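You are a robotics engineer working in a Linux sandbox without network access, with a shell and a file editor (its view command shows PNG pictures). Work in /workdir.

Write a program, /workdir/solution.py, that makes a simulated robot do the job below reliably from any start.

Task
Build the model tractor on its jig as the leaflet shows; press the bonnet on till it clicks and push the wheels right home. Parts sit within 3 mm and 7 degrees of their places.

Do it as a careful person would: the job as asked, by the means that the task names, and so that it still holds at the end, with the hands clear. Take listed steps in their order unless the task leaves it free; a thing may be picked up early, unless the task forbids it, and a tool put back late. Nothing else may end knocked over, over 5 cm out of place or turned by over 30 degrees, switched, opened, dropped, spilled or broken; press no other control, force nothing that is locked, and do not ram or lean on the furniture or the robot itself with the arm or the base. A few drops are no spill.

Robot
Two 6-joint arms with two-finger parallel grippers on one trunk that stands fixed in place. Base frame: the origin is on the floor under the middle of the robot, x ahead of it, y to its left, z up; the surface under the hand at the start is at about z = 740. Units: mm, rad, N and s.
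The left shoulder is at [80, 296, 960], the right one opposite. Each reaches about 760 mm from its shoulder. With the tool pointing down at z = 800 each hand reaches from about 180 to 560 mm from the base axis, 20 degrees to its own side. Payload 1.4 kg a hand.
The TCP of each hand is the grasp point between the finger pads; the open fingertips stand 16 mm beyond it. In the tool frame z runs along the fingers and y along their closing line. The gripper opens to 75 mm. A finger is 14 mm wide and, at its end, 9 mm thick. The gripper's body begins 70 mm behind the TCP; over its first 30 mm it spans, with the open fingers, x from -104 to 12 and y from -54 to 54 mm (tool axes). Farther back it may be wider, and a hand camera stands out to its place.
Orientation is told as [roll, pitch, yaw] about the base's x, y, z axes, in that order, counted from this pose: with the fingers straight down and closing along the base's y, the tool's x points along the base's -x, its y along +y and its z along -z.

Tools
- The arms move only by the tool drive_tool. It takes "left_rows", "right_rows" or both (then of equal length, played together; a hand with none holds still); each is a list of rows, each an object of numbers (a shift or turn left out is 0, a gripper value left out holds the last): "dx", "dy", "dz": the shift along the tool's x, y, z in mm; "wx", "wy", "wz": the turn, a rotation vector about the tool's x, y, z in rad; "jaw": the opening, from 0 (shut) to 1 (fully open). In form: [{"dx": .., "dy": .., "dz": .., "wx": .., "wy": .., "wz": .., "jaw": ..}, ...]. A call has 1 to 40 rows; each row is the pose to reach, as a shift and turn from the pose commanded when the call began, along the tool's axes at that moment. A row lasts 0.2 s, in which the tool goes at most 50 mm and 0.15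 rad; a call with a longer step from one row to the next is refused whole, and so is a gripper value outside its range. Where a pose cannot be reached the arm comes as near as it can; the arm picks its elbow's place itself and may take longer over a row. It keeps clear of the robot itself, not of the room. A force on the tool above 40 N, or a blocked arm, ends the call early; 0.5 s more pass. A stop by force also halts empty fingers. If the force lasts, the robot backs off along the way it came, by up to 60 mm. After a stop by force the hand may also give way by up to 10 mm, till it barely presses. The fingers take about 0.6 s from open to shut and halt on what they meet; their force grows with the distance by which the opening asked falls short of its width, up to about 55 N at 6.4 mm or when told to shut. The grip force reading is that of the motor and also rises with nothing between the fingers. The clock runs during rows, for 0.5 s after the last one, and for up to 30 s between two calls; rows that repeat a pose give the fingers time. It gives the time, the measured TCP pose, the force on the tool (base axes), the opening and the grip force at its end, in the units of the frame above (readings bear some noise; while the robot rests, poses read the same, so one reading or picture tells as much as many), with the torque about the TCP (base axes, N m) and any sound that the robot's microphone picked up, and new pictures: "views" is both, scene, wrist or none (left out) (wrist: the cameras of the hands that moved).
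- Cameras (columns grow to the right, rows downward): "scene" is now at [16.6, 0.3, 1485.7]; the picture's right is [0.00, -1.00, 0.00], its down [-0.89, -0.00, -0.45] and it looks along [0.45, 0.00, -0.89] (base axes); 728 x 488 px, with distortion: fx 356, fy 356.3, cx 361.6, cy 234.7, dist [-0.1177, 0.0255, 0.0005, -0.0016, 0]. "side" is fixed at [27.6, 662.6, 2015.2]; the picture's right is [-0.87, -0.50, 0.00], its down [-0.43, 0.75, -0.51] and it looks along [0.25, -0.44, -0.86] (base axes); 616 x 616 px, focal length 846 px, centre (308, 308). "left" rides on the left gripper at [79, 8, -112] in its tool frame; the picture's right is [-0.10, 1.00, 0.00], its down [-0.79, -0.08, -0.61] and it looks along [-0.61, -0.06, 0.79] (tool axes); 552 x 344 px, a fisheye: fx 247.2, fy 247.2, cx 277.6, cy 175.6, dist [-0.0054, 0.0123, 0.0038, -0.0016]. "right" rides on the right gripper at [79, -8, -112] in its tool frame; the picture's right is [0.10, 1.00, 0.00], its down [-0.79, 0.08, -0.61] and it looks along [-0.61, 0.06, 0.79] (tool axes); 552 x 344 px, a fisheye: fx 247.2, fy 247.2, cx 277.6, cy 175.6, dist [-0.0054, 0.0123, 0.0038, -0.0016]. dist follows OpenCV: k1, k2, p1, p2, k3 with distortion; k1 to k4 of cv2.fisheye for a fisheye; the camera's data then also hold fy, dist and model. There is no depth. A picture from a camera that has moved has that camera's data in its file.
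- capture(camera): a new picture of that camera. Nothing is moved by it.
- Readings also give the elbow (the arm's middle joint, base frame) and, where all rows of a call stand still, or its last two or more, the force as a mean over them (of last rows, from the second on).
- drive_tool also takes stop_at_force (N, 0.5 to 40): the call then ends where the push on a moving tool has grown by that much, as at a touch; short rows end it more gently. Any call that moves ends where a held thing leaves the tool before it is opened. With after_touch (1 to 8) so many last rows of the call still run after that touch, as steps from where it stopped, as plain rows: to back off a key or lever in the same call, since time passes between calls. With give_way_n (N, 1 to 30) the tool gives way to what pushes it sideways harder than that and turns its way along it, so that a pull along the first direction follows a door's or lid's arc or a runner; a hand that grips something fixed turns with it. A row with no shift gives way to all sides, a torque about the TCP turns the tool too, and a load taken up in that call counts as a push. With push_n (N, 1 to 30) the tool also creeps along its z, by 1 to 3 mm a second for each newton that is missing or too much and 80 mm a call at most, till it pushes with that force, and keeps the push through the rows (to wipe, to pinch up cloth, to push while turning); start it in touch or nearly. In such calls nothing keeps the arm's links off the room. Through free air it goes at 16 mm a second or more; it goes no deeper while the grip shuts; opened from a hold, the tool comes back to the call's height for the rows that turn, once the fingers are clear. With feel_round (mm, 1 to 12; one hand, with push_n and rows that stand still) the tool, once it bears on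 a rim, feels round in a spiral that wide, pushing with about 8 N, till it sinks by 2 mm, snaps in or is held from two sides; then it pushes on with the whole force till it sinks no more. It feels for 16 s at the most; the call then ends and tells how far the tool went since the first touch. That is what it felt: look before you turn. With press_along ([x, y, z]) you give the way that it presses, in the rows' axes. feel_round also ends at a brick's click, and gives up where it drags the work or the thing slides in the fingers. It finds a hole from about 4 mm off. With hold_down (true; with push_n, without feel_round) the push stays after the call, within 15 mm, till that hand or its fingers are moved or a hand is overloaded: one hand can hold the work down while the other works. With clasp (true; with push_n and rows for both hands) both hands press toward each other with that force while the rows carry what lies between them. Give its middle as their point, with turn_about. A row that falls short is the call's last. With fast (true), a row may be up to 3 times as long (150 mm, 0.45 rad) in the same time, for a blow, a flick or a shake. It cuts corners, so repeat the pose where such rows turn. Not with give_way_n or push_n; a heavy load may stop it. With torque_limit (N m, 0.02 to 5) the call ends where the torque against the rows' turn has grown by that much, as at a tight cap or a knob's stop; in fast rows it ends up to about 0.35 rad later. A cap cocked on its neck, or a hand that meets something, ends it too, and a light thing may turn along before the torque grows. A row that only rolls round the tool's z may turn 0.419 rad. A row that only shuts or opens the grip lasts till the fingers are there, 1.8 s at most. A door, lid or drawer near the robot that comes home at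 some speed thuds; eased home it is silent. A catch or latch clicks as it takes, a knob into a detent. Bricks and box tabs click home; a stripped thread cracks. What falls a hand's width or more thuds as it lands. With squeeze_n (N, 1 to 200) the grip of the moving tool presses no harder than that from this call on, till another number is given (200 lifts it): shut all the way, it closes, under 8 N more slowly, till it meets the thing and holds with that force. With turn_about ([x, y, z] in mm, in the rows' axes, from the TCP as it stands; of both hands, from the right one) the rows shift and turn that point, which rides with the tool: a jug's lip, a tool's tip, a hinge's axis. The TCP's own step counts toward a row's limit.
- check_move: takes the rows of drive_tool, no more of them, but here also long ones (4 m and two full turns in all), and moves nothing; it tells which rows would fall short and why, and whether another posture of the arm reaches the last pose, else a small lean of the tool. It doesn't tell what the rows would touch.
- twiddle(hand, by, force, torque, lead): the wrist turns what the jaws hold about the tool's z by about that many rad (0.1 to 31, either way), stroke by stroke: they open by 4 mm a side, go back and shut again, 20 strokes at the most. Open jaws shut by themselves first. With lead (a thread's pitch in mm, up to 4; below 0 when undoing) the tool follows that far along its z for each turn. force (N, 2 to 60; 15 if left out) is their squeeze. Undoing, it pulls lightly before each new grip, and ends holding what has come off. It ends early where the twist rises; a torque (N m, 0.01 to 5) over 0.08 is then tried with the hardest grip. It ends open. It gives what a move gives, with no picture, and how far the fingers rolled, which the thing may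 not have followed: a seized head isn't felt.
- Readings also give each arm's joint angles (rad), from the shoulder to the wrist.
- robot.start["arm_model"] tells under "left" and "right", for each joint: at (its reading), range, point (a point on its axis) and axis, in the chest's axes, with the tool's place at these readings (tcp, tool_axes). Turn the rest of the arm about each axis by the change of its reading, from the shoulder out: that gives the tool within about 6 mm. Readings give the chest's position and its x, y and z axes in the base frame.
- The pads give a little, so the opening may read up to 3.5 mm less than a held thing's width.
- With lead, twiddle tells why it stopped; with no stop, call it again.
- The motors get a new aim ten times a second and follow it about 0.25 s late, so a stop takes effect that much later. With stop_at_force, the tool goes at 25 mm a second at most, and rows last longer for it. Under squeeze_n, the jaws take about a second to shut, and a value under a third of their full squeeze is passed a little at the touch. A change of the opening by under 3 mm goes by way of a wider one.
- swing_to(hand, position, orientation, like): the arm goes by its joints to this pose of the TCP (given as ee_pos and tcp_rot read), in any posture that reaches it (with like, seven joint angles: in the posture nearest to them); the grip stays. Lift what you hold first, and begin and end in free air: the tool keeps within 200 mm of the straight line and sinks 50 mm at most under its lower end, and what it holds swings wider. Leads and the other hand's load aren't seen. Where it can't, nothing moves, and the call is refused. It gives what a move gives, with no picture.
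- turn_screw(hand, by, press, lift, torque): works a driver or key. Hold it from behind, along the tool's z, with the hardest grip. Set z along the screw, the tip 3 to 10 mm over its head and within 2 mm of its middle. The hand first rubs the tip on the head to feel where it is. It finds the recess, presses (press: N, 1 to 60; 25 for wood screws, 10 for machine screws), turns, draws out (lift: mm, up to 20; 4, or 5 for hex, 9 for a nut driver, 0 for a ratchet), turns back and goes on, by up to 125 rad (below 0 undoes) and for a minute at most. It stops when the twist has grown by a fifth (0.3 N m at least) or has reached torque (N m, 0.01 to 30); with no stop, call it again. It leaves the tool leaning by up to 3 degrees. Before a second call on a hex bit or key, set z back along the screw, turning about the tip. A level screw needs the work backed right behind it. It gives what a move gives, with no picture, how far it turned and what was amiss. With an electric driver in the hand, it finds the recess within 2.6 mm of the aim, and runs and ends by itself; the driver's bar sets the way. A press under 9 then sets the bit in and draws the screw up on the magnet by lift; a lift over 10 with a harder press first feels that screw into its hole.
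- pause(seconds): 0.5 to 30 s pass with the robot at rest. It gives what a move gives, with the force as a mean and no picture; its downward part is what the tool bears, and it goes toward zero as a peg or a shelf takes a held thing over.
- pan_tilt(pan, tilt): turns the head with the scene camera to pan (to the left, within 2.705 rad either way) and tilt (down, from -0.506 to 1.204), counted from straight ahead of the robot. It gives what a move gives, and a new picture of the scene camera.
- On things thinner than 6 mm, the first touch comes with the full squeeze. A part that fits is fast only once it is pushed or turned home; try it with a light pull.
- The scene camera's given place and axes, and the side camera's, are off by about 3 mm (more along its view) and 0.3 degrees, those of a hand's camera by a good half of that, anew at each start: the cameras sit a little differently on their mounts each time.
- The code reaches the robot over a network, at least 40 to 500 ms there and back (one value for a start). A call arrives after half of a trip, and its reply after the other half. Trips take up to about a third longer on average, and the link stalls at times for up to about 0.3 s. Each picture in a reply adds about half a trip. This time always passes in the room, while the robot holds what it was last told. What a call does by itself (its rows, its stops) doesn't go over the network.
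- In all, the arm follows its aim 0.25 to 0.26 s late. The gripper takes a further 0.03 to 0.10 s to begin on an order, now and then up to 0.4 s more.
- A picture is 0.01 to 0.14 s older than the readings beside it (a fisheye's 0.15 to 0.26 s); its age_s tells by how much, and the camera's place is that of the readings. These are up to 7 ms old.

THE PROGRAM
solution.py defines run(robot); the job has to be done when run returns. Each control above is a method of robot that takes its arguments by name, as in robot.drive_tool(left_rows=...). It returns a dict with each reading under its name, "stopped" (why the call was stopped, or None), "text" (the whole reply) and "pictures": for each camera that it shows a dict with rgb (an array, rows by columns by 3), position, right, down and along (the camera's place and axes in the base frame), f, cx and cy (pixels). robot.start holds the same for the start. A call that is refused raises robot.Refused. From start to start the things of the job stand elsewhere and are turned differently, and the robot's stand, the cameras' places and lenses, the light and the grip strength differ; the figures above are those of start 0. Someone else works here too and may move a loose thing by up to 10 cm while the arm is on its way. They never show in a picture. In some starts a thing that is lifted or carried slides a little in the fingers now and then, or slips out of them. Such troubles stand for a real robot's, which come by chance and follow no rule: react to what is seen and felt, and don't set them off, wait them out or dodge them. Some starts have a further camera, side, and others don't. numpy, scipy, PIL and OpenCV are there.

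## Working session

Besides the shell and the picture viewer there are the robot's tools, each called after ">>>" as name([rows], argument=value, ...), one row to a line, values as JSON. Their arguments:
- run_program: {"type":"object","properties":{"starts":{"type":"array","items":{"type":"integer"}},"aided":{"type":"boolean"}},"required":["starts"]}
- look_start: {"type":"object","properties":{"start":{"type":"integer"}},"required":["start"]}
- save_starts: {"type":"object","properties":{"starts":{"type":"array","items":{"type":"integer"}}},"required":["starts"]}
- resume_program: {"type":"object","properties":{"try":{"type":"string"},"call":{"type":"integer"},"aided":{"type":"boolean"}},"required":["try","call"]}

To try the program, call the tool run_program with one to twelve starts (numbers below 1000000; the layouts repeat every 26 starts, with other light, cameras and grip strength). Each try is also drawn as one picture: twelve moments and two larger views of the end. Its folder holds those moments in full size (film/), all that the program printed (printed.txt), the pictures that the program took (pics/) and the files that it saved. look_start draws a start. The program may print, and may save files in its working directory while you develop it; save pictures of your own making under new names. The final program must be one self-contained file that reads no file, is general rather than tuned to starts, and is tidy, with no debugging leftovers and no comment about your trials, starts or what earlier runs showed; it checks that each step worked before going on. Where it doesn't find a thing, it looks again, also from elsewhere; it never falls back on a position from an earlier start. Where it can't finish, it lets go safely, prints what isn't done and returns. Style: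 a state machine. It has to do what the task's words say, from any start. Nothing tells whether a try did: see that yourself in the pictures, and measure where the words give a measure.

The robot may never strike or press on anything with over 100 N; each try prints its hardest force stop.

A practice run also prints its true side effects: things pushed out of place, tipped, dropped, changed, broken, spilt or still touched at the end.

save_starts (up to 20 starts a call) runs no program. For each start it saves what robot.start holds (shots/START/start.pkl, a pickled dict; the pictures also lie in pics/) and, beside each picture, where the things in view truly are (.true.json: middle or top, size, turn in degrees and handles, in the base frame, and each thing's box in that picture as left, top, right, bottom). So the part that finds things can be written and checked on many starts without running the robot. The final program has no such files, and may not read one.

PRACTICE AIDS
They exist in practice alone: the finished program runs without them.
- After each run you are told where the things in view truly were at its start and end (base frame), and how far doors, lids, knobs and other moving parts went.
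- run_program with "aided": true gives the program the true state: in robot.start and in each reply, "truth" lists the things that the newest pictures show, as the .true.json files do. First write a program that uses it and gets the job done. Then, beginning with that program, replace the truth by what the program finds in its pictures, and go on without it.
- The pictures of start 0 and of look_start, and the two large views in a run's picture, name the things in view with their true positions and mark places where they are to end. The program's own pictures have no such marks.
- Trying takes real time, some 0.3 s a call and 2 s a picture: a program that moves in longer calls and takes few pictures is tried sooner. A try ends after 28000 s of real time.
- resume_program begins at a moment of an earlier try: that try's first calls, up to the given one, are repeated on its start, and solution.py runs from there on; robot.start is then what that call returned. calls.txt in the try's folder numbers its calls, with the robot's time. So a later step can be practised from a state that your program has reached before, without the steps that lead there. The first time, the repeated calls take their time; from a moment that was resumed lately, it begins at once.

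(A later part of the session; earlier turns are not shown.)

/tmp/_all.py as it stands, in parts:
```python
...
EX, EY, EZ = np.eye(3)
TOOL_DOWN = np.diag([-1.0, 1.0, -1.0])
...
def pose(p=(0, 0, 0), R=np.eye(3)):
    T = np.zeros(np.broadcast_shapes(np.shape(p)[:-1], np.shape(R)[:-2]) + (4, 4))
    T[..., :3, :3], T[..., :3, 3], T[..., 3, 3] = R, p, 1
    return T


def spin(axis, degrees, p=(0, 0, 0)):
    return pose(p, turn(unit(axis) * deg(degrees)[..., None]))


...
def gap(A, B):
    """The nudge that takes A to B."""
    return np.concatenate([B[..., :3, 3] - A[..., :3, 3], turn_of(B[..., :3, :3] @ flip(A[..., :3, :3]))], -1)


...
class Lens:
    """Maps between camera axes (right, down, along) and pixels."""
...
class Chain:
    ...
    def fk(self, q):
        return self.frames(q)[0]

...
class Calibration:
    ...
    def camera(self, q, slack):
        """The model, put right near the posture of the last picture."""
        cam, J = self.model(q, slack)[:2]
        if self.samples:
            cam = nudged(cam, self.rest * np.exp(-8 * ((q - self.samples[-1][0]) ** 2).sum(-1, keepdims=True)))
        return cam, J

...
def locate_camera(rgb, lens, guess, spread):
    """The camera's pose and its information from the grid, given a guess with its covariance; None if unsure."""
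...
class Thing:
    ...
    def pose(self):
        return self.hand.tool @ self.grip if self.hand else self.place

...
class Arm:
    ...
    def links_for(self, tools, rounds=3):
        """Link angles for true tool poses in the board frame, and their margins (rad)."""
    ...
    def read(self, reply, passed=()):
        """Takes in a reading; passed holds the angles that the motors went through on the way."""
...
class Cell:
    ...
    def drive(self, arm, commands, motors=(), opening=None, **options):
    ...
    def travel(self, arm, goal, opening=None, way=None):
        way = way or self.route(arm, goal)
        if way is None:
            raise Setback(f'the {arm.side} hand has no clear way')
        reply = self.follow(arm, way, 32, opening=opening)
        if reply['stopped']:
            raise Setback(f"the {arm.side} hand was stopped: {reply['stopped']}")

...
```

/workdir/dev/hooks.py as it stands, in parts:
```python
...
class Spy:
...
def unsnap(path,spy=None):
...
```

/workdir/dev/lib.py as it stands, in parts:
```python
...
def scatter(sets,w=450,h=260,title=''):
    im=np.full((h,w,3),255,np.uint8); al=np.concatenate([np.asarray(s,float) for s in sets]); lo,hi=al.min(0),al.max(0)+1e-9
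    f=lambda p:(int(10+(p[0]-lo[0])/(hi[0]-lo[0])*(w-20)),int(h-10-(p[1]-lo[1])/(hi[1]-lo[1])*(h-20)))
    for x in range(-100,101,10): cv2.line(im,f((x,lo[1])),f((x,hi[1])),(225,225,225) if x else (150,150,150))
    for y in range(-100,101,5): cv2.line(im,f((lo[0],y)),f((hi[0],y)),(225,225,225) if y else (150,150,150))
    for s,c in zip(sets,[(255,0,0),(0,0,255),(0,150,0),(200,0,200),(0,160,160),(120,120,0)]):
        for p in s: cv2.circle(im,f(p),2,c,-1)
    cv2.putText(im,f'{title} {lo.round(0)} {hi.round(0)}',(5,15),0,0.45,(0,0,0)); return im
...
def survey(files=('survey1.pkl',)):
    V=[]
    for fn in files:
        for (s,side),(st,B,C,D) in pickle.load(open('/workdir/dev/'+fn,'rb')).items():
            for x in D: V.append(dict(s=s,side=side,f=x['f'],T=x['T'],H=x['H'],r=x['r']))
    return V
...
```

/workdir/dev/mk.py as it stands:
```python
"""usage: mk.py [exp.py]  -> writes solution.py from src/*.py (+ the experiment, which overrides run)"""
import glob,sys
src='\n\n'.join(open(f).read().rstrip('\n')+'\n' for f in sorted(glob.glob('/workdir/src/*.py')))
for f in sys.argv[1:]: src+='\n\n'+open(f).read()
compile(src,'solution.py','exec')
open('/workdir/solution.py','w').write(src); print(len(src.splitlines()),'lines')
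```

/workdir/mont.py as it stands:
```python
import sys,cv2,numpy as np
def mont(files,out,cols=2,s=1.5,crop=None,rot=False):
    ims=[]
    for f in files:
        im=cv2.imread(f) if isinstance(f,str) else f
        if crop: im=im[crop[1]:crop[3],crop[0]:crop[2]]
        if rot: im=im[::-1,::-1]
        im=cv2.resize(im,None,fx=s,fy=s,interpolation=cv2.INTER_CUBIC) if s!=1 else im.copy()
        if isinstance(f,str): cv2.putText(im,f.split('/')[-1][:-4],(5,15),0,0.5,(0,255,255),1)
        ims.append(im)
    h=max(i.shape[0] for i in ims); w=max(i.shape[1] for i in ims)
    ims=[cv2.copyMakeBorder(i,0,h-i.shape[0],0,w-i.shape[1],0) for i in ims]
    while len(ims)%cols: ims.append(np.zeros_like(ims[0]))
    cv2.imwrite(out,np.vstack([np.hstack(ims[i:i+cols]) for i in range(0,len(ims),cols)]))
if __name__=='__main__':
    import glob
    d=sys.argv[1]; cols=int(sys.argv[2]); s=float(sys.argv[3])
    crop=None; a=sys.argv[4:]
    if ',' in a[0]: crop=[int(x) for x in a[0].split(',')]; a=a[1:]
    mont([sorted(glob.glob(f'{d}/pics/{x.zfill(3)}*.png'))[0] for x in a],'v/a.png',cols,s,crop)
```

>>> run_program(starts=[1,2,3,4])

```text
start 1: the program ran to its end; ended at 94 s after 66 calls; force stops 0; side effects: none; picture: runs/015_start1/film.png
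truly, at the start (base frame, mm): engine block middle [353.0, 58.0, 765.0], turned 46.0 degrees; radiator middle [503.0, 373.0, 760.0], turned -98.0 degrees; exhaust stack middle [525.0, 160.0, 776.0], turned -90.0 degrees; steering wheel middle [545.0, 309.0, 756.0], turned -3.0 degrees; tractor seat middle [392.0, 210.0, 769.0], turned -74.0 degrees; mudguard middle [415.0, 128.0, 759.0], turned -13.0 degrees; big rear wheel middle [390.0, -190.0, 791.0], turned -90.0 degrees; small front wheel middle [605.0, -135.0, 774.0], turned -90.0 degrees; mudguard middle [553.0, -178.0, 759.0], turned 138.0 degrees; big rear wheel middle [490.0, -250.0, 791.0], turned -90.0 degrees; small front wheel middle [605.0, -230.0, 774.0], turned -90.0 degrees; bonnet middle [508.0, 221.0, 766.0], turned 12.0 degrees; tractor chassis middle [470.0, 0.0, 816.0], turned -90.0 degrees; tractor kit board middle [505.0, 0.0, 769.0], turned -90.0 degrees
truly, at the end (base frame, mm): engine block middle [353.0, 58.0, 765.0], turned 46.0 degrees; radiator middle [503.0, 373.0, 760.0], turned -98.0 degrees; exhaust stack middle [525.0, 160.0, 776.0], turned -90.0 degrees; steering wheel middle [545.0, 309.0, 756.0], turned -3.0 degrees; tractor seat middle [392.0, 210.0, 769.0], turned -74.0 degrees; mudguard middle [415.0, 128.0, 759.0], turned -13.0 degrees; big rear wheel middle [390.0, -190.0, 791.0], turned -90.0 degrees; small front wheel middle [605.0, -135.0, 774.0], turned -90.0 degrees; mudguard middle [553.0, -178.0, 759.0], turned 138.0 degrees; big rear wheel middle [490.0, -250.0, 791.0], turned -90.0 degrees; small front wheel middle [605.0, -230.0, 774.0], turned -90.0 degrees; bonnet middle [508.0, 221.0, 766.0], turned 12.0 degrees; tractor chassis middle [470.0, 0.0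, 816.0], turned -90.0 degrees; tractor kit board middle [505.0, 0.0, 769.0], turned -90.0 degrees; tractor leaflet middle [806.0, -5.0, 873.0], turned -94.0 degrees
0.43810602251747044
0.6607199531108547
1 1.6 row 3 steps farther than a row can; nothing moved
1 2.0 row 2 steps farther than a row can; nothing moved
2 1.6 row 3 steps farther than a row can; nothing moved
1 2.6 row 2 steps farther than a row can; nothing moved
2 2.0 row 3 steps farther than a row can; nothing moved
1 1.6 row 3 steps farther than a row can; nothing moved
1 2.0 row 2 steps farther than a row can; nothing moved
2 1.6 row 3 steps farther than a row can; nothing moved
1 2.6 row 2 steps farther than a row can; nothing moved
2 2.0 row 3 steps farther than a row can; nothing moved
1 1.6 row 3 steps farther than a row can; nothing moved
1 2.0 row 2 steps farther than a row can; nothing moved
2 1.6 row 3 steps farther than a row can; nothing moved
1 2.6 row 2 steps farther than a row can; nothing moved
2 2.0 row 3 steps farther than a row can; nothing moved
1 1.6 row 3 steps farther than a row can; nothing moved
1 2.0 row 2 steps farther than a row can; nothing moved
2 1.6 row 3 steps farther than a row can; nothing moved
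1 2.6 row 2 steps farther than a row can; nothing moved
2 2.0 row 3 steps farther than a row can; nothing moved

start 2: the program ran to its end; ended at 88 s after 66 calls; force stops 0; side effects: none; picture: runs/015_start2/film.png
truly, at the start (base frame, mm): engine block middle [414.0, 368.0, 755.0], turned 98.0 degrees; radiator middle [262.0, 236.0, 760.0], turned -45.0 degrees; exhaust stack middle [475.0, 160.0, 776.0], turned -90.0 degrees; steering wheel middle [435.0, 293.0, 756.0], turned 88.0 degrees; tractor seat middle [604.0, 73.0, 769.0], turned 125.0 degrees; mudguard middle [466.0, 116.0, 759.0], turned 3.0 degrees; big rear wheel middle [340.0, -190.0, 791.0], turned -90.0 degrees; small front wheel middle [555.0, -135.0, 774.0], turned -90.0 degrees; mudguard middle [484.0, -221.0, 759.0], turned -98.0 degrees; big rear wheel middle [440.0, -250.0, 791.0], turned -90.0 degrees; small front wheel middle [555.0, -230.0, 774.0], turned -90.0 degrees; bonnet middle [405.0, 206.0, 766.0], turned -90.0 degrees; tractor chassis middle [420.0, 0.0, 816.0], turned -90.0 degrees; tractor kit board middle [455.0, 0.0, 769.0], turned -90.0 degrees
truly, at the end (base frame, mm): engine block middle [414.0, 368.0, 755.0], turned 98.0 degrees; radiator middle [262.0, 236.0, 760.0], turned -45.0 degrees; exhaust stack middle [475.0, 160.0, 776.0], turned -90.0 degrees; steering wheel middle [435.0, 293.0, 756.0], turned 88.0 degrees; tractor seat middle [604.0, 73.0, 769.0], turned 125.0 degrees; mudguard middle [466.0, 116.0, 759.0], turned 3.0 degrees; big rear wheel middle [340.0, -190.0, 791.0], turned -90.0 degrees; small front wheel middle [555.0, -135.0, 774.0], turned -90.0 degrees; mudguard middle [484.0, -221.0, 759.0], turned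 -98.0 degrees; big rear wheel middle [440.0, -250.0, 791.0], turned -90.0 degrees; small front wheel middle [555.0, -230.0, 774.0], turned -90.0 degrees; bonnet middle [405.0, 206.0, 766.0], turned -90.0 degrees; tractor chassis middle [420.0, 0.0, 816.0], turned -90.0 degrees; tractor kit board middle [455.0, 0.0, 769.0], turned -90.0 degrees; tractor leaflet middle [745.0, 0.0, 873.0], turned -90.0 degrees
0.3856676655397425
0.5316324072134782
1 1.6 row 3 steps farther than a row can; nothing moved
1 2.0 row 2 steps farther than a row can; nothing moved
2 1.6 row 3 steps farther than a row can; nothing moved
1 2.6 row 2 steps farther than a row can; nothing moved
2 2.0 row 3 steps farther than a row can; nothing moved
1 1.6 row 3 steps farther than a row can; nothing moved
1 2.0 row 2 steps farther than a row can; nothing moved
2 1.6 row 3 steps farther than a row can; nothing moved
1 2.6 row 2 steps farther than a row can; nothing moved
2 2.0 row 3 steps farther than a row can; nothing moved
1 1.6 row 3 steps farther than a row can; nothing moved
1 2.0 row 2 steps farther than a row can; nothing moved
2 1.6 row 3 steps farther than a row can; nothing moved
1 2.6 row 2 steps farther than a row can; nothing moved
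2 2.0 row 3 steps farther than a row can; nothing moved
1 1.6 row 3 steps farther than a row can; nothing moved
1 2.0 row 2 steps farther than a row can; nothing moved
2 1.6 row 3 steps farther than a row can; nothing moved
1 2.6 row 2 steps farther than a row can; nothing moved
2 2.0 row 3 steps farther than a row can; nothing moved

start 3: the program ran to its end; ended at 95 s after 66 calls; force stops 0; side effects: none; picture: runs/015_start3/film.png
truly, at the start (base frame, mm): engine block middle [444.0, 208.0, 765.0], turned -52.0 degrees; radiator middle [499.0, 31.0, 770.0], turned -165.0 degrees; exhaust stack middle [425.0, 110.0, 776.0], turned -90.0 degrees; steering wheel middle [330.0, 334.0, 746.0], turned 123.0 degrees; tractor seat middle [288.0, 248.0, 769.0], turned 74.0 degrees; mudguard middle [569.0, 159.0, 758.0], turned 90.0 degrees; big rear wheel middle [290.0, -240.0, 791.0], turned -90.0 degrees; small front wheel middle [505.0, -185.0, 774.0], turned -90.0 degrees; mudguard middle [541.0, -367.0, 757.0], turned 3.0 degrees; big rear wheel middle [390.0, -300.0, 791.0], turned -90.0 degrees; small front wheel middle [505.0, -280.0, 774.0], turned -90.0 degrees; bonnet middle [360.0, 174.0, 766.0], turned -109.0 degrees
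truly, at the end (base frame, mm): engine block middle [444.0, 208.0, 765.0], turned -52.0 degrees; radiator middle [499.0, 31.0, 770.0], turned -165.0 degrees; exhaust stack middle [425.0, 110.0, 776.0], turned -90.0 degrees; steering wheel middle [330.0, 334.0, 746.0], turned 123.0 degrees; tractor seat middle [288.0, 248.0, 769.0], turned 74.0 degrees; mudguard middle [569.0, 159.0, 758.0], turned 90.0 degrees; big rear wheel middle [290.0, -240.0, 791.0], turned -90.0 degrees; small front wheel middle [505.0, -185.0, 774.0], turned -90.0 degrees; mudguard middle [541.0, -367.0, 757.0], turned 3.0 degrees; big rear wheel middle [390.0, -300.0, 791.0], turned -90.0 degrees; small front wheel middle [505.0, -280.0, 774.0], turned -90.0 degrees; bonnet middle [360.0, 174.0, 766.0], turned -109.0 degrees; tractor chassis middle [370.0, -50.0, 816.0], turned -90.0 degrees; tractor kit board middle [405.0, -50.0, 769.0], turned -90.0 degrees; tractor leaflet middle [695.0, -50.0, 873.0], turned -90.0 degrees
0.602478558602207
0.5559582765130888
1 1.6 row 3 steps farther than a row can; nothing moved
1 2.0 row 2 steps farther than a row can; nothing moved
2 1.6 row 3 steps farther than a row can; nothing moved
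1 2.6 row 2 steps farther than a row can; nothing moved
2 2.0 row 3 steps farther than a row can; nothing moved
1 1.6 row 3 steps farther than a row can; nothing moved
1 2.0 row 2 steps farther than a row can; nothing moved
2 1.6 row 3 steps farther than a row can; nothing moved
1 2.6 row 2 steps farther than a row can; nothing moved
2 2.0 row 3 steps farther than a row can; nothing moved
1 1.6 row 3 steps farther than a row can; nothing moved
1 2.0 row 2 steps farther than a row can; nothing moved
2 1.6 row 3 steps farther than a row can; nothing moved
1 2.6 row 2 steps farther than a row can; nothing moved
2 2.0 row 3 steps farther than a row can; nothing moved
1 1.6 row 3 steps farther than a row can; nothing moved
1 2.0 row 2 steps farther than a row can; nothing moved
2 1.6 row 3 steps farther than a row can; nothing moved
1 2.6 row 2 steps farther than a row can; nothing moved
2 2.0 row 3 steps farther than a row can; nothing moved

start 4: the program ran to its end; ended at 94 s after 66 calls; force stops 0; side effects: none; picture: runs/015_start4/film.png
truly, at the start (base frame, mm): engine block middle [520.0, -40.0, 765.0], turned -131.0 degrees; radiator middle [323.0, -71.0, 770.0], turned 50.0 degrees; exhaust stack middle [475.0, 160.0, 776.0], turned -90.0 degrees; steering wheel middle [474.0, 229.0, 756.0], turned 91.0 degrees; tractor seat middle [448.0, 350.0, 759.0], turned -49.0 degrees; mudguard middle [552.0, 60.0, 759.0], turned -42.0 degrees; big rear wheel middle [340.0, -190.0, 791.0], turned -90.0 degrees; small front wheel middle [555.0, -135.0, 774.0], turned -90.0 degrees; mudguard middle [490.0, -180.0, 759.0], turned -115.0 degrees; big rear wheel middle [440.0, -250.0, 791.0], turned -90.0 degrees; small front wheel middle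 [555.0, -230.0, 774.0], turned -90.0 degrees; bonnet middle [355.0, 159.0, 766.0], turned 88.0 degrees; tractor chassis middle [420.0, 0.0, 816.0], turned -90.0 degrees; tractor kit board middle [455.0, 0.0, 769.0], turned -90.0 degrees
truly, at the end (base frame, mm): engine block middle [520.0, -40.0, 765.0], turned -131.0 degrees; radiator middle [323.0, -71.0, 770.0], turned 50.0 degrees; exhaust stack middle [475.0, 160.0, 776.0], turned -90.0 degrees; steering wheel middle [474.0, 229.0, 756.0], turned 91.0 degrees; tractor seat middle [448.0, 350.0, 759.0], turned -49.0 degrees; mudguard middle [552.0, 60.0, 759.0], turned -42.0 degrees; big rear wheel middle [340.0, -190.0, 791.0], turned -90.0 degrees; small front wheel middle [555.0, -135.0, 774.0], turned -90.0 degrees; mudguard middle [490.0, -180.0, 759.0], turned -115.0 degrees; big rear wheel middle [440.0, -250.0, 791.0], turned -90.0 degrees; small front wheel middle [555.0, -230.0, 774.0], turned -90.0 degrees; bonnet middle [355.0, 159.0, 766.0], turned 88.0 degrees; tractor chassis middle [420.0, 0.0, 816.0], turned -90.0 degrees; tractor kit board middle [455.0, 0.0, 769.0], turned -90.0 degrees; tractor leaflet middle [760.0, -5.0, 873.0], turned -91.0 degrees
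0.4351111677207189
0.645934243653607
1 1.6 row 3 steps farther than a row can; nothing moved
1 2.0 row 2 steps farther than a row can; nothing moved
2 1.6 row 3 steps farther than a row can; nothing moved
1 2.6 row 2 steps farther than a row can; nothing moved
2 2.0 row 3 steps farther than a row can; nothing moved
1 1.6 row 3 steps farther than a row can; nothing moved
1 2.0 row 2 steps farther than a row can; nothing moved
2 1.6 row 3 steps farther than a row can; nothing moved
1 2.6 row 2 steps farther than a row can; nothing moved
2 2.0 row 3 steps farther than a row can; nothing moved
1 1.6 row 3 steps farther than a row can; nothing moved
1 2.0 row 2 steps farther than a row can; nothing moved
2 1.6 row 3 steps farther than a row can; nothing moved
1 2.6 row 2 steps farther than a row can; nothing moved
2 2.0 row 3 steps farther than a row can; nothing moved
1 1.6 row 3 steps farther than a row can; nothing moved
1 2.0 row 2 steps farther than a row can; nothing moved
2 1.6 row 3 steps farther than a row can; nothing moved
1 2.6 row 2 steps farther than a row can; nothing moved
2 2.0 row 3 steps farther than a row can; nothing moved
```

```bash
cd /workdir; cat > dev/t.py <<'E'
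exec(open('/workdir/dev/lib.py').read())
L=[(s,e) for s in (1,2,3,4) for e in pickle.load(open(f'runs/015_start{s}/log.pkl','rb'))]
ims=[]
D=Arm.FRICTION
for j in range(6):
    sets=[]
    for s in (1,2,3,4):
      for side in ('left','right')[:1+(s<3)]:
        P=[e for t,e in L if t==s and e['tag']=='pulse' and e['side']==side][1:]
        sets.append([(e['x'][j]*D[j]*1000,(e['q'][j]-e['q0'][j])*1000) for e in P])
    ims.append(scatter(sets,520,330,f'j{j}'))
mont(ims,'v/a.png',2,1)
# stiffness
for j in range(6):
    x=[];y=[]
    for s,e in L:
        J=e['J'].copy(); J[:3]/=1000
        x.append(e['cmds'][-1][j]-e['q'][j]); y.append((J.T@e['w'])[j])
    p=np.polyfit(x,y,1); print(j,p,np.std(np.polyval(p,x)-y),np.std(x))
print(np.std([e['ja']-e['q'] for s,e in L if s==1 and e['side']=='left'],0)*1000, L[0][1]['ja'])
for s in (1,2,3,4):
  for side in ('left','right'):
    P=np.array([e['q']-e['x'][2] for t,e in L if t==s and e['tag']=='dither' and e['side']==side])*1000; print(s,side,P.mean(0),P.std(0))
E
python3 dev/t.py
```

```text
0 [25.46 -0.02] 0.2023809856098405 0.0012262646069809591
1 [-12.18   0.19] 0.3764727101562198 0.004090416856299156
2 [-57.78  -0.06] 0.5869538521119804 0.0050806921782008425
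3 [-9.79  0.06] 0.4286608388070904 0.0052410909515728625
4 [-6.    0.01] 0.08819321875850547 0.00365111884291198
5 [-4.03 -0.  ] 0.043272533217116826 0.004500619810724899
[0.68 1.04 1.64 1.24 0.8  0.87] [0.27 0.62 1.36 1.   1.62 0.47]
1 left [-0.67  1.2  -2.45  1.81  0.11 -2.2 ] [1.06 2.17 5.32 3.05 0.58 2.93]
1 right [-0.11 -2.01 -3.66  1.55  0.69 -0.95] [1.16 1.58 5.3  2.12 0.95 1.42]
2 left [ 1.06  0.61 -1.96  2.09 -0.47 -1.6 ] [1.91 1.55 3.58 2.67 0.25 1.62]
2 right [-0.03  1.21 -6.32  2.13  0.15 -0.21] [1.03 2.25 0.41 1.08 0.5  1.8 ]
3 left [-1.09 -3.33 -1.94 -0.66 -2.13 -5.23] [1.01 1.41 4.34 2.78 0.43 2.28]
3 right [ 1.35 -2.89  0.49  0.89  1.99  1.92] [1.04 3.7  4.42 1.87 0.97 2.77]
4 left [ 0.72 -0.7  -1.78 -1.25  0.4   1.07] [0.92 2.29 6.91 4.79 2.03 1.19]
4 right [ 0.21 -1.17 -4.62  3.91  0.02 -1.37] [1.85 0.96 2.95 3.84 0.47 0.78]
```

View /workdir/v/a.png

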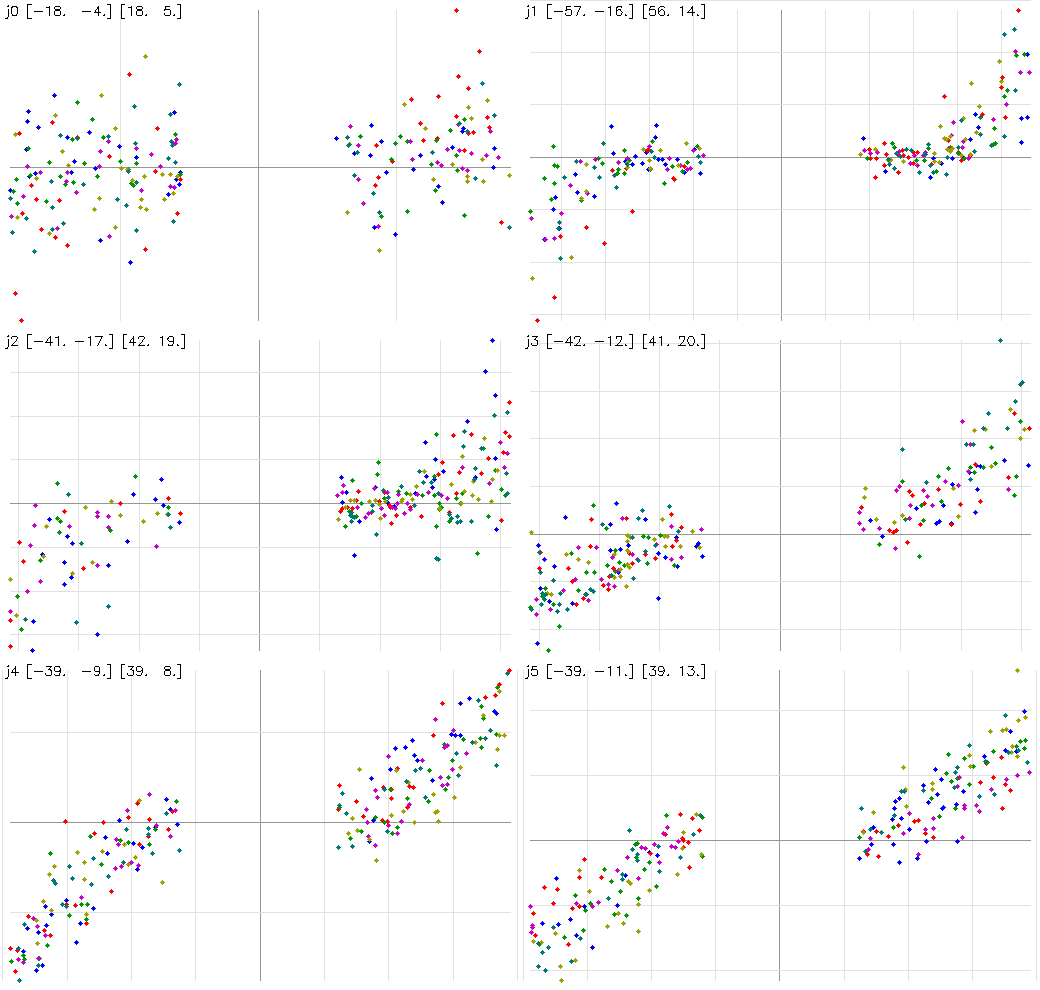

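```bash
cd /workdir; cat > dev/t.py <<'E'
exec(open('/workdir/dev/lib.py').read())
L=[(s,e) for s in (1,2,3,4) for e in pickle.load(open(f'runs/015_start{s}/log.pkl','rb'))]
D=Arm.FRICTION
for key in ('q','ja'):
  o=[]
  for j in range(6):
    d=[]
    for s in (1,2,3,4):
      for side in ('left','right'):
        P=[e for t,e in L if t==s and e['tag']=='pulse' and e['side']==side]
        d+=[b[key][j]-a[key][j] for a,b in zip(P[1:],P[2:]) if abs(b['x'][j])<1.15]
    o.append(np.std(d)*1000)
  print(key,np.array(o))
P=[e for t,e in L if t==1 and e['tag']=='pulse' and e['side']=='left']
for e in P[:14]: print(e['x'], (e['q']-P[0]['ja'])*1000,(e['ja']-P[0]['ja'])*1000,e['w'])
E
python3 dev/t.py; cat dev/e3.py | head -60
```

```text
q [0.89 0.92 1.68 1.74 1.18 1.04]
ja [1.12 0.74 1.13 1.44 1.18 0.94]
[ 2.01  2.44  1.56  0.94 -1.12 -2.24] [ 1.77  0.41 -1.05 -0.06  1.39  1.01] [0. 0. 0. 0. 0. 0.] [ 0.8   1.   -0.1   0.    0.04 -0.02]
[-0.93  2.54  1.72 -2.15 -2.01  0.83] [ 1.02  4.17  5.94 -7.37 -2.95 -0.42] [ 0.  5.  5. -7. -3.  0.] [ 1.1   0.3  -0.6  -0.01  0.07 -0.06]
[ 1.16 -1.76 -1.37  2.03 -2.32  1.54] [  1.39   7.11   1.65  -0.2  -11.15   2.46] [  0.   5.   5.  -1. -12.   1.] [ 0.8  -0.7  -0.2  -0.01  0.02  0.02]
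[ 2.11 -1.27 -1.08  1.06  2.16  2.34] [ 2.44  6.87  2.12 -0.47 -4.28  9.34] [ 2.  5.  5. -1. -5.  8.] [-2.8   0.8  -0.9   0.02  0.01  0.04]
[-0.85 -1.61  2.44  2.58 -2.17  1.17] [ 2.12  6.44  7.3   6.78 -9.36 10.91] [  0.   5.   9.   6. -10.  10.] [-3.8   0.8  -1.2  -0.02  0.03 -0.01]
[ 2.12 -2.45  2.45  1.62 -1.91  1.43] [  3.26  -1.39  19.68   7.84 -15.99   9.52] [  4.  -2.  21.   7. -16.  10.] [-4.4   1.4  -0.9  -0.03  0.   -0.02]
[-0.87 -2.35  2.16  2.02  1.15  2.54] [  4.88  -6.41  29.11  10.08 -13.57  19.44] [  4.  -7.  30.   9. -14.  19.] [-1.4   0.4   0.   -0.03  0.02  0.04]
[-1.74  2.01 -2.35  2.08  2.43 -2.04] [ 5.91 -2.34 15.66 17.22 -7.43 14.31] [ 6. -2. 17. 18. -7. 15.] [ 2.7  -0.1   0.8   0.03  0.02 -0.04]
[ 2.01 -1.39 -1.57 -1.39  1.63  1.49] [ 6.5  -1.89  8.58 18.76 -4.   18.49] [ 6. -4. 12. 18. -5. 17.] [-2.7   1.   -0.5   0.02 -0.08  0.  ]
[ 1.    1.57 -2.35 -1.08 -2.22 -1.61] [ 6.91 -2.03 -8.14 18.41 -8.66 15.78] [ 6. -4. -5. 18. -9. 15.] [ 2.   -0.3   0.2  -0.05 -0.03 -0.03]
[-2.28  2.48 -2.18 -1.67 -1.58  1.2 ] [  8.07   1.63  -9.94  14.38 -10.36  18.77] [  7.   1.  -9.  14. -12.  17.] [ 4.3  -0.9   0.3   0.    0.04  0.03]
[ 1.42 -1.51  0.86 -2.49 -1.86  1.84] [  6.14   1.73  -9.79   8.68 -15.97  21.51] [  6.   1.  -9.   9. -16.  22.] [ 1.8  -1.5   0.   -0.01  0.02  0.01]
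[ 1.61 -2.29 -1.01 -0.81  1.78 -2.31] [  6.11  -5.06  -7.04   6.33 -13.63  15.01] [  6.  -4.  -9.   7. -14.  15.] [ 1.5   0.    1.1   0.05 -0.01  0.  ]
[-1.9  -1.3  -2.25 -2.13 -1.46 -2.47] [  6.3   -3.18 -12.84   1.57 -13.52   8.59] [  6.  -4. -11.   0. -14.   7.] [ 1.    0.4  -1.   -0.03 -0.01 -0.06]
def run(robot):
    rng=np.random.default_rng(int(robot.start['left_ee_pos'][0]*10))
    ex=[t for t in robot.start['truth'] if t['name']=='exhaust stack'][0]['centre']; B=pose((ex[0]-55,ex[1]-160,750))
    arms={s:A0(robot,s) for s in ('left','right')}; log=[]
    def park(s):
        a=arms[s]; k=1 if s=='left' else -1
        a.run(a.jpath(a.q,a.ch.ik(pose((230,480*k,1000),TOOL_DOWN))[0]))
    def dump(): pickle.dump(({k:v for k,v in robot.start.items() if k!='pictures'},log),open('log.pkl','wb'))
    park('left');park('right')
    def cloud(lo,hi,n=3): return np.stack(np.meshgrid(*[np.linspace(a,b,n) for a,b in zip(lo,hi)]),-1).reshape(-1,3)
    GP=np.vstack([[[0,45,16],[0,-45,16],[0,0,16],[-20,50,-20],[-20,-50,-20]],cloud((-104,-60,-100),(12,60,-55),4),cloud((-80,-40,-240),(-10,40,-110)),cloud((60,-20,-130),(100,20,-95),2),[[30,0,-120]]])
    def safe(T):
        p=apply(inv(B)@T,GP); near=(np.abs(p[:,0])<130)&(np.abs(p[:,1])<170)
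        return (p[:,2]>np.where(near,128,np.where(p[:,1]<-100,110,80))).all() and p[:,0].max()<235
    def sep(Ta,Tb): return np.linalg.norm(apply(Ta,GP)[:,None]-apply(Tb,GP),axis=-1).min()
    if B[1,3]>20:
        a=arms['left']
        for p,R in (((-60,110),turn([0,0,0])@TOOL_DOWN),((70,70),turn([0,-0.3,0])@turn([0,0,1.2])@TOOL_DOWN)):
            P=lambda z,d=(0,0):a.ch.ik(pose(B[:3,3]+[p[0]+d[0],p[1]+d[1],z],R))[0]
            a.run(a.jpath(a.q,P(160)),jaw=0); r=a.run(a.jpath(a.q,P(45)),'wrist'); r.pop('pictures'); log.append(('left',strip(r),a.err,a.cmd))
            for z in list(range(39,-50,-6))+list(range(-39,46,12)):
                q=a.q; a.q=P(z+(1 if z<=getattr(a,'z',99) else -1)); a.z=z
                r=a.run([P(z)],'wrist'); r.pop('pictures'); log.append(('left',strip(r),a.err,a.cmd))
                print(z,np.round(r['left_ee_pos']-B[:3,3],1),r['left_force'],r.get('left_mean force'))
                if r['stopped']: break
            a.run(a.jpath(a.q,P(160))); a.z=99; dump()
        return
    n=0; CAM=unit([-0.61,0,0.79])
    while n<30:
        o,w=('right','left') if n%3 else ('left','right'); A,O=arms[w],arms[o]
        k=1 if w=='left' else -1
        Tw=pose(B[:3,3]+[rng.uniform(-120,60),k*rng.uniform(-40,120),rng.uniform(145,200)],turn([rng.normal()*0.6-0.3*k,rng.uniform(-0.9,0.3),0])@turn([0,0,rng.uniform(-2.5,2.5)])@TOOL_DOWN)
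        qw,m=A.ch.ik(Tw)
        if m<0.1 or not safe(Tw) or (Tw[:3,:3]@unit([-0.3,0,0.95]))[2]>-0.6: continue
        tgt=apply(Tw,[-20,0,-30] if n%5 else [40,0,-100])
        for i in range(60):
            R=turn([rng.normal()*0.5+0.4*k,rng.uniform(-0.9,0.3),0])@turn([0,0,rng.uniform(-2.5,2.5)])@TOOL_DOWN
            a=rng.uniform(-0.6,-0.25); b=rng.uniform(-0.75,0.75); d=R@np.array([np.sin(a)*np.cos(b),np.sin(b),np.cos(a)*np.cos(b)])
            To=pose(tgt-d*rng.uniform(140,220)-R@[79,0,-112],R); qo,m=O.ch.ik(To)
            if m>0.1 and safe(To) and sep(Tw,To)>45 and (R@unit([-0.3,0,0.95]))[2]<-0.6 and d@Tw[:3,2]<0.45: break
        else: continue
        pw=A.jpath(A.q,qw); po=O.jpath(O.q,qo)
        if n and len(pw)+len(po)>45: continue
        ok=lambda path,a,T:all(safe(a.ch.fk(x)) and sep(a.ch.fk(x),T)>38 for x in path)
        if ok(pw,A,O.ch.fk(O.q)) and ok(po,O,Tw): A.run(pw,jaw=[1,0.3][n%2]); O.run(po)
        elif ok(po,O,A.ch.fk(A.q)) and ok(pw,A,To): O.run(po); A.run(pw,jaw=[1,0.3][n%2])
        else: continue
        r=robot.drive_tool(left_rows=[{}],right_rows=[{}],views='wrist'); r.pop('pictures'); log.append((w,strip(r))); n+=1; dump()
```

```bash
cd /workdir; cat > dev/x.py <<'E'
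def run(robot):
    robot=Spy(robot); x=unsnap('/workdir/runs/012_start19/snap_*survey.pkl',robot); c=x.cell; a=c.arms[0]; D=Arm.FRICTION
    T=pose((0,40,130),(spin(EY,-12)@spin(EZ,-90))[:3,:3]@TOOL_DOWN); q=a.links_for(T); print(q[1]); c.travel(a,q[0])
    def true():
        p=robot.capture(camera='left')['pictures']['left']; g=a.calibration.camera(a.q,0); return locate_camera(p['rgb'],Lens(p),g[0],np.diag([1,1,1,1e-5,1e-5,1e-5])*0.7)[0],g[1]
    log=[]
    for js,mode in (([0],0),([0],1),([1,2],0),([1,2],1)):
        mid=a.q+Arm.SAG; sg=np.zeros(6); sg[js]=1-2*mode; 
        c.drive(a,a.chain.fk(np.array([mid+sg*(D+0.004)*k for k in (0.3,0.6,0.8,0.9,1,1,1)]))); T0,J=true(); q0=a.q; o=[]
        for k in range(1,15):
            cmd=mid+sg*(D+0.004+0.0007*k); rows=[cmd-sg*D-np.array([0,0,0,0,0.01,0.01])]*mode+[cmd]*4
            c.drive(a,a.chain.fk(np.array(rows))); T1,_=true(); d=np.linalg.solve(J,gap(T0,T1)); o.append(np.r_[d,a.q-q0]*1000)
        print(js,mode); print(np.array(o).T[[0,1,2,3,6,7,8]])
E
python3 dev/mk.py dev/hooks.py dev/e6.py dev/x.py
```

```text
1517 lines
```

>>> resume_program(try="012_start19", call=33, aided=true)

```text
start 19: the program ran to its end; ended at 243 s after 121 calls; force stops 0; side effects: none; picture: runs/016_start19/film.png
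truly, at the start (base frame, mm): engine block middle [299.0, 189.0, 765.0], turned 159.0 degrees; radiator middle [333.0, 20.0, 770.0], turned -16.0 degrees; exhaust stack middle [475.0, 110.0, 776.0], turned -90.0 degrees; steering wheel middle [513.0, 190.0, 756.0], turned 12.0 degrees; tractor seat middle [266.0, -11.0, 759.0], turned 146.0 degrees; mudguard middle [499.0, -222.0, 759.0], turned -155.0 degrees; big rear wheel middle [340.0, -240.0, 791.0], turned -90.0 degrees; small front wheel middle [555.0, -185.0, 774.0], turned -90.0 degrees; mudguard middle [539.0, 3.0, 759.0], turned -166.0 degrees; big rear wheel middle [440.0, -300.0, 791.0], turned -90.0 degrees; small front wheel middle [555.0, -280.0, 774.0], turned -90.0 degrees; bonnet middle [405.0, 156.0, 766.0], turned -90.0 degrees; tractor chassis middle [420.0, -50.0, 816.0], turned -90.0 degrees; tractor kit board middle [455.0, -50.0, 769.0], turned -90.0 degrees
truly, at the end (base frame, mm): engine block middle [299.0, 189.0, 765.0], turned 159.0 degrees; radiator middle [333.0, 20.0, 770.0], turned -16.0 degrees; exhaust stack middle [475.0, 110.0, 776.0], turned -90.0 degrees; steering wheel middle [513.0, 190.0, 756.0], turned 12.0 degrees; tractor seat middle [266.0, -11.0, 759.0], turned 146.0 degrees; mudguard middle [499.0, -222.0, 759.0], turned -155.0 degrees; big rear wheel middle [340.0, -240.0, 791.0], turned -90.0 degrees; small front wheel middle [555.0, -185.0, 774.0], turned -90.0 degrees; mudguard middle [539.0, 3.0, 759.0], turned -166.0 degrees; big rear wheel middle [440.0, -300.0, 791.0], turned -90.0 degrees; small front wheel middle [555.0, -280.0, 774.0], turned -90.0 degrees; bonnet middle [405.0, 156.0, 766.0], turned -90.0 degrees; tractor chassis middle [420.0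, -50.0, 816.0], turned -90.0 degrees; tractor kit board middle [455.0, -50.0, 769.0], turned -90.0 degrees; tractor leaflet middle [769.0, -53.0, 873.0], turned -94.0 degrees
0.24433589871929307
[0] 0
[[  0.5   0.7   2.9   2.9   3.6   3.8   4.2   4.5   5.3   5.7   6.    6.5   7.1   7.3]
 [ -0.   -0.6   1.   -0.2   1.2   0.2  -0.4  -0.9  -0.1  -0.7  -0.9   0.3   0.1  -0.4]
 [ -0.5   0.2  -3.   -1.3  -4.3  -3.3  -2.3  -2.   -3.9  -3.2  -3.2  -5.5  -5.6  -5.1]
 [ -0.   -0.9   1.   -0.5   2.1   0.9  -0.2  -0.8   0.1  -0.8  -1.1   0.4   0.4  -0.2]
 [  0.3   0.6   2.4   3.1   3.2   3.5   3.3   3.7   5.2   5.5   5.9   6.    6.6   7.5]
 [  0.8   1.7   2.9   1.5   2.6   3.4   0.8   0.8   2.3   3.1   3.6   2.2   4.    2.7]
 [ -1.9  -3.8  -5.2  -2.8  -5.5  -7.8  -3.7  -4.5  -8.1 -10.  -11.2  -9.4 -11.8  -9.4]]
[0] 1
[[-0.4 -0.9 -0.6 -1.1 -1.5 -1.7 -1.7 -2.  -3.5 -3.7 -4.3 -5.5 -5.5 -6.6]
 [ 1.2  1.8  1.6  1.9  1.5 -0.1 -0.3 -0.   2.7  2.4  0.9 -0.6  1.   1.1]
 [-3.  -4.7 -4.4 -5.4 -5.  -2.3 -1.9 -2.3 -8.4 -9.1 -6.4 -3.7 -6.7 -7.6]
 [ 2.   3.1  2.9  3.5  3.1  1.1  0.6  0.7  4.7  6.   4.1  1.9  3.8  4.6]
 [-0.  -0.5 -0.3 -0.7 -0.7 -1.6 -1.6 -2.3 -3.3 -4.  -4.2 -5.1 -5.2 -5.8]
 [ 0.8  1.1 -0.8 -0.5 -0.5  0.8 -3.  -1.  -0.8  0.4 -1.  -0.4 -0.6 -0.7]
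 [-1.8 -2.8  1.   0.1  0.1 -2.3  4.2  0.7  0.  -3.5 -1.5 -3.  -2.6 -2.7]]
[1, 2] 0
[[ 0.  -0.4 -0.6 -0.7 -0.8 -1.4 -1.1 -1.3 -1.2 -1.4 -1.5 -1.  -1.3 -1.1]
 [ 2.   1.   0.9  1.5  1.7  6.7  7.6  7.5  8.4  7.5  8.5 11.3 11.  12.4]
 [ 1.8 10.  11.1 18.5 18.9 20.6 19.3 19.7 18.6 20.7 19.6 18.1 18.9 17.1]
 [ 2.4  1.2  0.8  0.8  0.9 -0.2  0.6  0.2  0.9 -0.4  0.5  1.4  0.8  2. ]
 [ 0.3 -0.1 -0.2  0.2  0.2  0.9  0.9  0.9  0.2 -0.2 -0.4 -1.  -1.  -1.1]
 [ 1.2 -0.6  2.8  0.2 -0.6  9.2  9.2  9.2  8.7  8.3  7.9 12.4 12.4 12.8]
 [ 3.1 13.3  8.3 20.8 22.9 17.3 17.6 17.6 19.2 20.4 21.5 16.5 16.8 16.5]]
[1, 2] 1
[[ -0.1   0.1  -0.1  -0.    0.1  -0.   -0.4  -0.2  -0.3  -0.    0.   -0.1   0.3   0.1]
 [ -0.6  -0.8  -1.1  -1.5  -2.   -1.8  -0.7  -1.3  -2.8  -3.6  -4.5  -4.   -5.9  -5.4]
 [ -0.1  -0.6  -1.1  -1.3  -1.4  -2.8  -6.3  -6.  -13.4 -13.7 -13.6 -16.2 -13.5 -15.8]
 [ -0.1   0.    0.1  -0.1  -0.4   0.4   2.8   2.5   1.    1.4   0.5   1.9   2.3   3.6]
 [ -0.9  -1.2  -1.5  -2.7  -2.1  -1.7  -2.   -1.4  -1.1   0.9   1.    0.9  -0.2  -0.2]
 [ -2.5  -1.   -1.   -2.8  -2.9  -2.4  -6.   -6.7  -2.8  -4.7  -5.   -5.8  -5.5  -8.6]
 [  3.5  -0.1  -0.9   0.9  -1.1  -3.1   2.5   3.8 -13.1 -11.9 -13.6 -12.2 -15.1 -10.3]]
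```

```bash
cd /workdir; cat > dev/t.py <<'E'
exec(open('/workdir/dev/lib.py').read())
L=[(s,e) for s in (1,2,3,4) for e in pickle.load(open(f'runs/015_start{s}/log.pkl','rb'))]
for s in (1,2,3):
  for side in ('left','right'):
    P=[e for t,e in L if t==s and e['side']==side]
    X=np.array([np.r_[(e['cmds'][-1]-(e['ja']+np.mean([p['q']-p['ja'] for p in P],0)))*1000,1] for e in P]); Y=np.array([e['w'] for e in P])
    C=np.linalg.lstsq(X,Y,rcond=None)[0]; print(s,side,'res',(X@C-Y).std(0),'sd',Y.std(0))
    J=P[0]['J'].copy(); J[:3]/=1000
    if side=='left': print((J.T@C[:6].T*1000))
    X2=np.array([np.r_[e['x'] if e['tag']=='pulse' else np.zeros(6)] for e in P]); X=np.c_[X,X2,np.sign(X2)]; C=np.linalg.lstsq(X,Y,rcond=None)[0]; print('   with pulses',(X@C-Y).std(0))
E
python3 dev/t.py; cat dev/e5.py
```

```text
1 left res [1.74 0.6  0.65 0.03 0.03 0.02] sd [2.21 0.7  0.77 0.03 0.03 0.03]
[[ 22.43   9.99  -2.63  -8.18   5.28  -9.24]
 [ 60.55  -8.75 -39.53  -9.14 -14.34   9.81]
 [ 58.33  19.11 -70.38 -41.57 -37.04  10.26]
 [ 20.8   23.22 -47.32 -37.81 -28.66   3.61]
 [ -3.06  -0.6    1.22   2.88  -7.     5.67]
 [  5.18  -1.2    2.59   2.88   2.65  -5.07]]
   with pulses [1.23 0.48 0.48 0.02 0.02 0.02]
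1 right res [0.98 0.69 0.63 0.03 0.03 0.02] sd [1.18 0.87 0.84 0.03 0.03 0.03]
   with pulses [0.64 0.57 0.45 0.02 0.02 0.02]
2 left res [1.2  0.72 0.64 0.02 0.02 0.02] sd [1.39 0.76 0.85 0.03 0.04 0.04]
[[ 11.07   4.15   0.61   2.88  -1.79   7.33]
 [ 39.61 -49.62 -64.95  -5.07  13.7   -2.18]
 [ 22.71 -53.91 -80.5   -5.43  26.26   6.  ]
 [ -1.87 -23.66 -43.39  -5.58  18.5    7.59]
 [  0.29  -0.75   1.4   -0.85  -5.22   0.1 ]
 [ -4.04  -1.87  -1.96   0.47   0.29  -5.29]]
   with pulses [1.01 0.63 0.56 0.02 0.02 0.02]
2 right res [1.12 0.71 0.61 0.02 0.02 0.03] sd [1.44 0.76 0.72 0.03 0.03 0.03]
   with pulses [0.85 0.53 0.52 0.02 0.02 0.02]
3 left res [1.26 0.64 0.58 0.03 0.03 0.02] sd [1.39 0.7  0.75 0.04 0.04 0.03]
[[ 18.91  -0.23   8.96   0.68  -0.46  -0.99]
 [ 31.9  -14.62 -26.69   4.77   7.14 -18.64]
 [ 62.46  12.27 -45.36  16.01  -6.9  -20.43]
 [ 38.47  21.17 -25.12   7.89 -10.69  -6.45]
 [ -3.58   1.22  -4.64  -0.21  -5.77   2.48]
 [  3.65   0.19   3.59  -0.07   1.72  -4.49]]
   with pulses [0.89 0.5  0.43 0.02 0.02 0.02]
3 right res [1.17 0.75 0.69 0.02 0.02 0.02] sd [1.53 0.86 0.84 0.04 0.03 0.03]
   with pulses [0.84 0.52 0.59 0.02 0.02 0.02]
import pickle,time
def run(robot):
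    ex=[t for t in robot.start['truth'] if t['name']=='exhaust stack'][0]['centre']; B=pose((ex[0]-55,ex[1]-160,750))
    a=Arm(robot.start,'left'); a.calibration.from_base=inv(B); log=[]
    def raw(cs,tag,**k):
        cs=within_row_limits(a.command,cs)
        r=robot.drive_tool(left_rows=as_rows(a.command,cs),**k); a.command=cs[-1]; a.read(r)
        log.append(dict(tag=tag,q=a.q,qj=np.array(r['left_joint angles'])[JOINTS],qc=a.chain.ik(a.command)[0],cmd=a.command,T=read_pose(r,'left'),t=r['t'],f=r['left_force'],m=r['left_moment'],text=r['text']))
    T=pose((420,150,940),turn([0,-0.4,0])@TOOL_DOWN); print(a.chain.ik(T))
    raw([T],'go'); 
    raw([shifted(T,-k*10*EZ) for k in range(1,5)],'down')
    for i in range(8): raw([a.command],'hold')
    for i in range(3): raw([a.command]*8,'hold8')
    for ax in (-EZ,EZ,EX,-EX,EY,-EY):
        raw([shifted(a.command,ax*k*5) for k in range(1,6)],'big')
        for i in range(2): raw([a.command],'hold')
        for i in range(12): raw([shifted(a.command,ax*0.5)]*2,'step')
    for j in range(6):
        for s in (1,-1):
            qc=a.chain.ik(a.command)[0]
            raw([a.chain.fk(qc+np.eye(6)[j]*s*0.02*k) for k in (1,2,3)],'J%d'%j)
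            qc=a.chain.ik(a.command)[0]
            for i in range(1,7): raw([a.chain.fk(qc+np.eye(6)[j]*s*0.002*i)]*2,'j%d'%j)
    pickle.dump(log,open('log.pkl','wb'))
```

```bash
cd /workdir; ls runs/*/log.pkl; cat > dev/t.py <<'E'
exec(open('/workdir/dev/lib.py').read())
np.set_printoptions(precision=0)
for f in sorted(glob.glob('runs/01[01]*/log.pkl'))[-2:]:
    L=pickle.load(open(f,'rb'))
    if not isinstance(L,list) or 'qc' not in L[0]: continue
    print(f); off=np.mean([e['q']-e['qj'] for e in L],0)
    for j in range(6):
        E=[e for e in L if e['tag'].lower()=='j%d'%j]
        for E in (E[:7],E[7:]):
            q=np.array([(e['q']+e['qj']+off)/2 for e in E])*1000
            print(j,'lag',np.array([e['qc'][j]*1000 for e in E])-q[:,j],'moved',q[:,j]-q[0,j],'others',q[-1]-q[0])
E
python3 dev/t.py
```

```text
runs/004_start1/log.pkl
runs/004_start2/log.pkl
runs/004_start3/log.pkl
runs/006_start1/log.pkl
runs/007_start0/log.pkl
runs/007_start12/log.pkl
runs/007_start2/log.pkl
runs/007_start5/log.pkl
runs/008_start0/log.pkl
runs/008_start2/log.pkl
runs/009_start1/log.pkl
runs/009_start2/log.pkl
runs/010_start1/log.pkl
runs/011_start1/log.pkl
runs/015_start1/log.pkl
runs/015_start2/log.pkl
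runs/015_start3/log.pkl
runs/015_start4/log.pkl
runs/010_start1/log.pkl
0 lag [-4. -2. -1. -0. -1. -1. -1.] moved [0. 1. 2. 2. 5. 7. 9.] others [ 9.  0. -0.  1.  9.  2.]
0 lag [-12. -13. -14. -16. -14. -16. -17.] moved [ 0. -0. -2. -2. -5. -5. -7.] others [-7.  2. -1.  1.  0.  0.]
1 lag [62. 64. 53. 55. 56. 44. 44.] moved [ 0. -0. 13. 13. 14. 28. 30.] others [ -0.  30. -33.  23.   0.   6.]
1 lag [38. 37. 36. 34. 33. 32. 30.] moved [ 0. -1. -3. -3. -3. -4. -4.] others [-0. -4.  1. -5.  1.  0.]
2 lag [-136. -130. -136. -134. -142. -141. -142.] moved [ 0. -4.  4.  4. 14. 15. 19.] others [-1.  0. 19.  5. -1. -0.]
2 lag [-188. -189. -184. -187. -183. -186. -190.] moved [  0.  -1.  -7.  -7. -13. -12.  -9.] others [-0. -3. -9. -7. -1.  0.]
3 lag [290. 283. 287. 288. 276. 277. 281.] moved [ 0.  9.  7.  8. 22. 23. 21.] others [-1. -6.  6. 21. -2.  0.]
3 lag [242. 256. 255. 254. 252. 250. 247.] moved [  0. -16. -18. -18. -18. -19. -18.] others [ -0.   0. -16. -18.  -0.  -1.]
4 lag [21. 17. 15. 17. 16. 14. 16.] moved [ 0.  6. 11. 11. 13. 17. 17.] others [-0. -1.  2. -2. 17. -0.]
4 lag [-13.  -6.  -8.  -3.  -5.  -7.  -9.] moved [  0.  -9.  -9. -16. -17. -17. -16.] others [  0.  -2.   3.  -3. -16.  -0.]
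5 lag [9. 4. 6. 8. 1. 2. 4.] moved [ 0.  7.  7.  7. 16. 17. 17.] others [ 0. -0. -1. -0.  0. 17.]
5 lag [-20. -16. -18. -11. -13. -14. -16.] moved [  0.  -6.  -6. -15. -15. -15. -15.] others [ -2.   1.  -4.   2.  -0. -15.]
runs/011_start1/log.pkl
0 lag [4. 6. 8. 7. 8. 7. 9.] moved [ 0. -0. -0.  3.  3.  7.  7.] others [ 7.  0. -4.  4.  1.  0.]
0 lag [-8. -6. -5. -7. -5. -5. -7.] moved [  0.  -4.  -7.  -7. -11. -13. -13.] others [-13.   1.  -3.   2.  -1.  -1.]
1 lag [22. 17. 19. 21. 16. 17. 19.] moved [ 0.  7.  7.  7. 14. 15. 15.] others [-0. 15. -2.  1. -0.  1.]
1 lag [-23. -23. -25. -27. -23. -22. -23.] moved [  0.  -2.  -2.  -2.  -8. -12. -12.] others [ -2. -12.  -1.  -1.  -0.  -0.]
2 lag [14. 12.  7.  5.  6.  5.  3.] moved [ 0.  3. 11. 14. 16. 19. 22.] others [-1. -4. 22.  0.  1.  0.]
2 lag [-21. -21. -16. -18. -19. -17. -14.] moved [  0.  -2.  -9.  -9. -10. -14. -19.] others [ -0.  -1. -19.  -0.   1.   0.]
3 lag [20. 14. 16. 13. 15. 15. 12.] moved [ 0.  8.  8. 13. 14. 15. 21.] others [ 0. -0. -2. 21.  1. -0.]
3 lag [-20. -15. -16. -19. -21. -15. -15.] moved [  0.  -7.  -8.  -7.  -7. -15. -17.] others [ -1.  -0.  -3. -17.  -0.   0.]
4 lag [15. 12. 10. 11.  9. 11. 13.] moved [ 0.  6.  9. 10. 14. 14. 14.] others [-0. -0. -2.  0. 14. -0.]
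4 lag [-15. -14.  -6.  -8. -10. -12. -14.] moved [  0.  -3. -13. -13. -13. -13. -13.] others [  2.  -1.  -0.  -0. -13.   1.]
5 lag [15. 12. 15.  6.  8. 10.  8.] moved [ 0.  5.  4. 15. 15. 15. 18.] others [ 0. -0. -2.  0. -9. 18.]
5 lag [-13. -10. -12. -14. -15.  -7.  -8.] moved [  0.  -5.  -5.  -5.  -6. -16. -17.] others [ -1.   0.  -2.  -0.   0. -17.]
```

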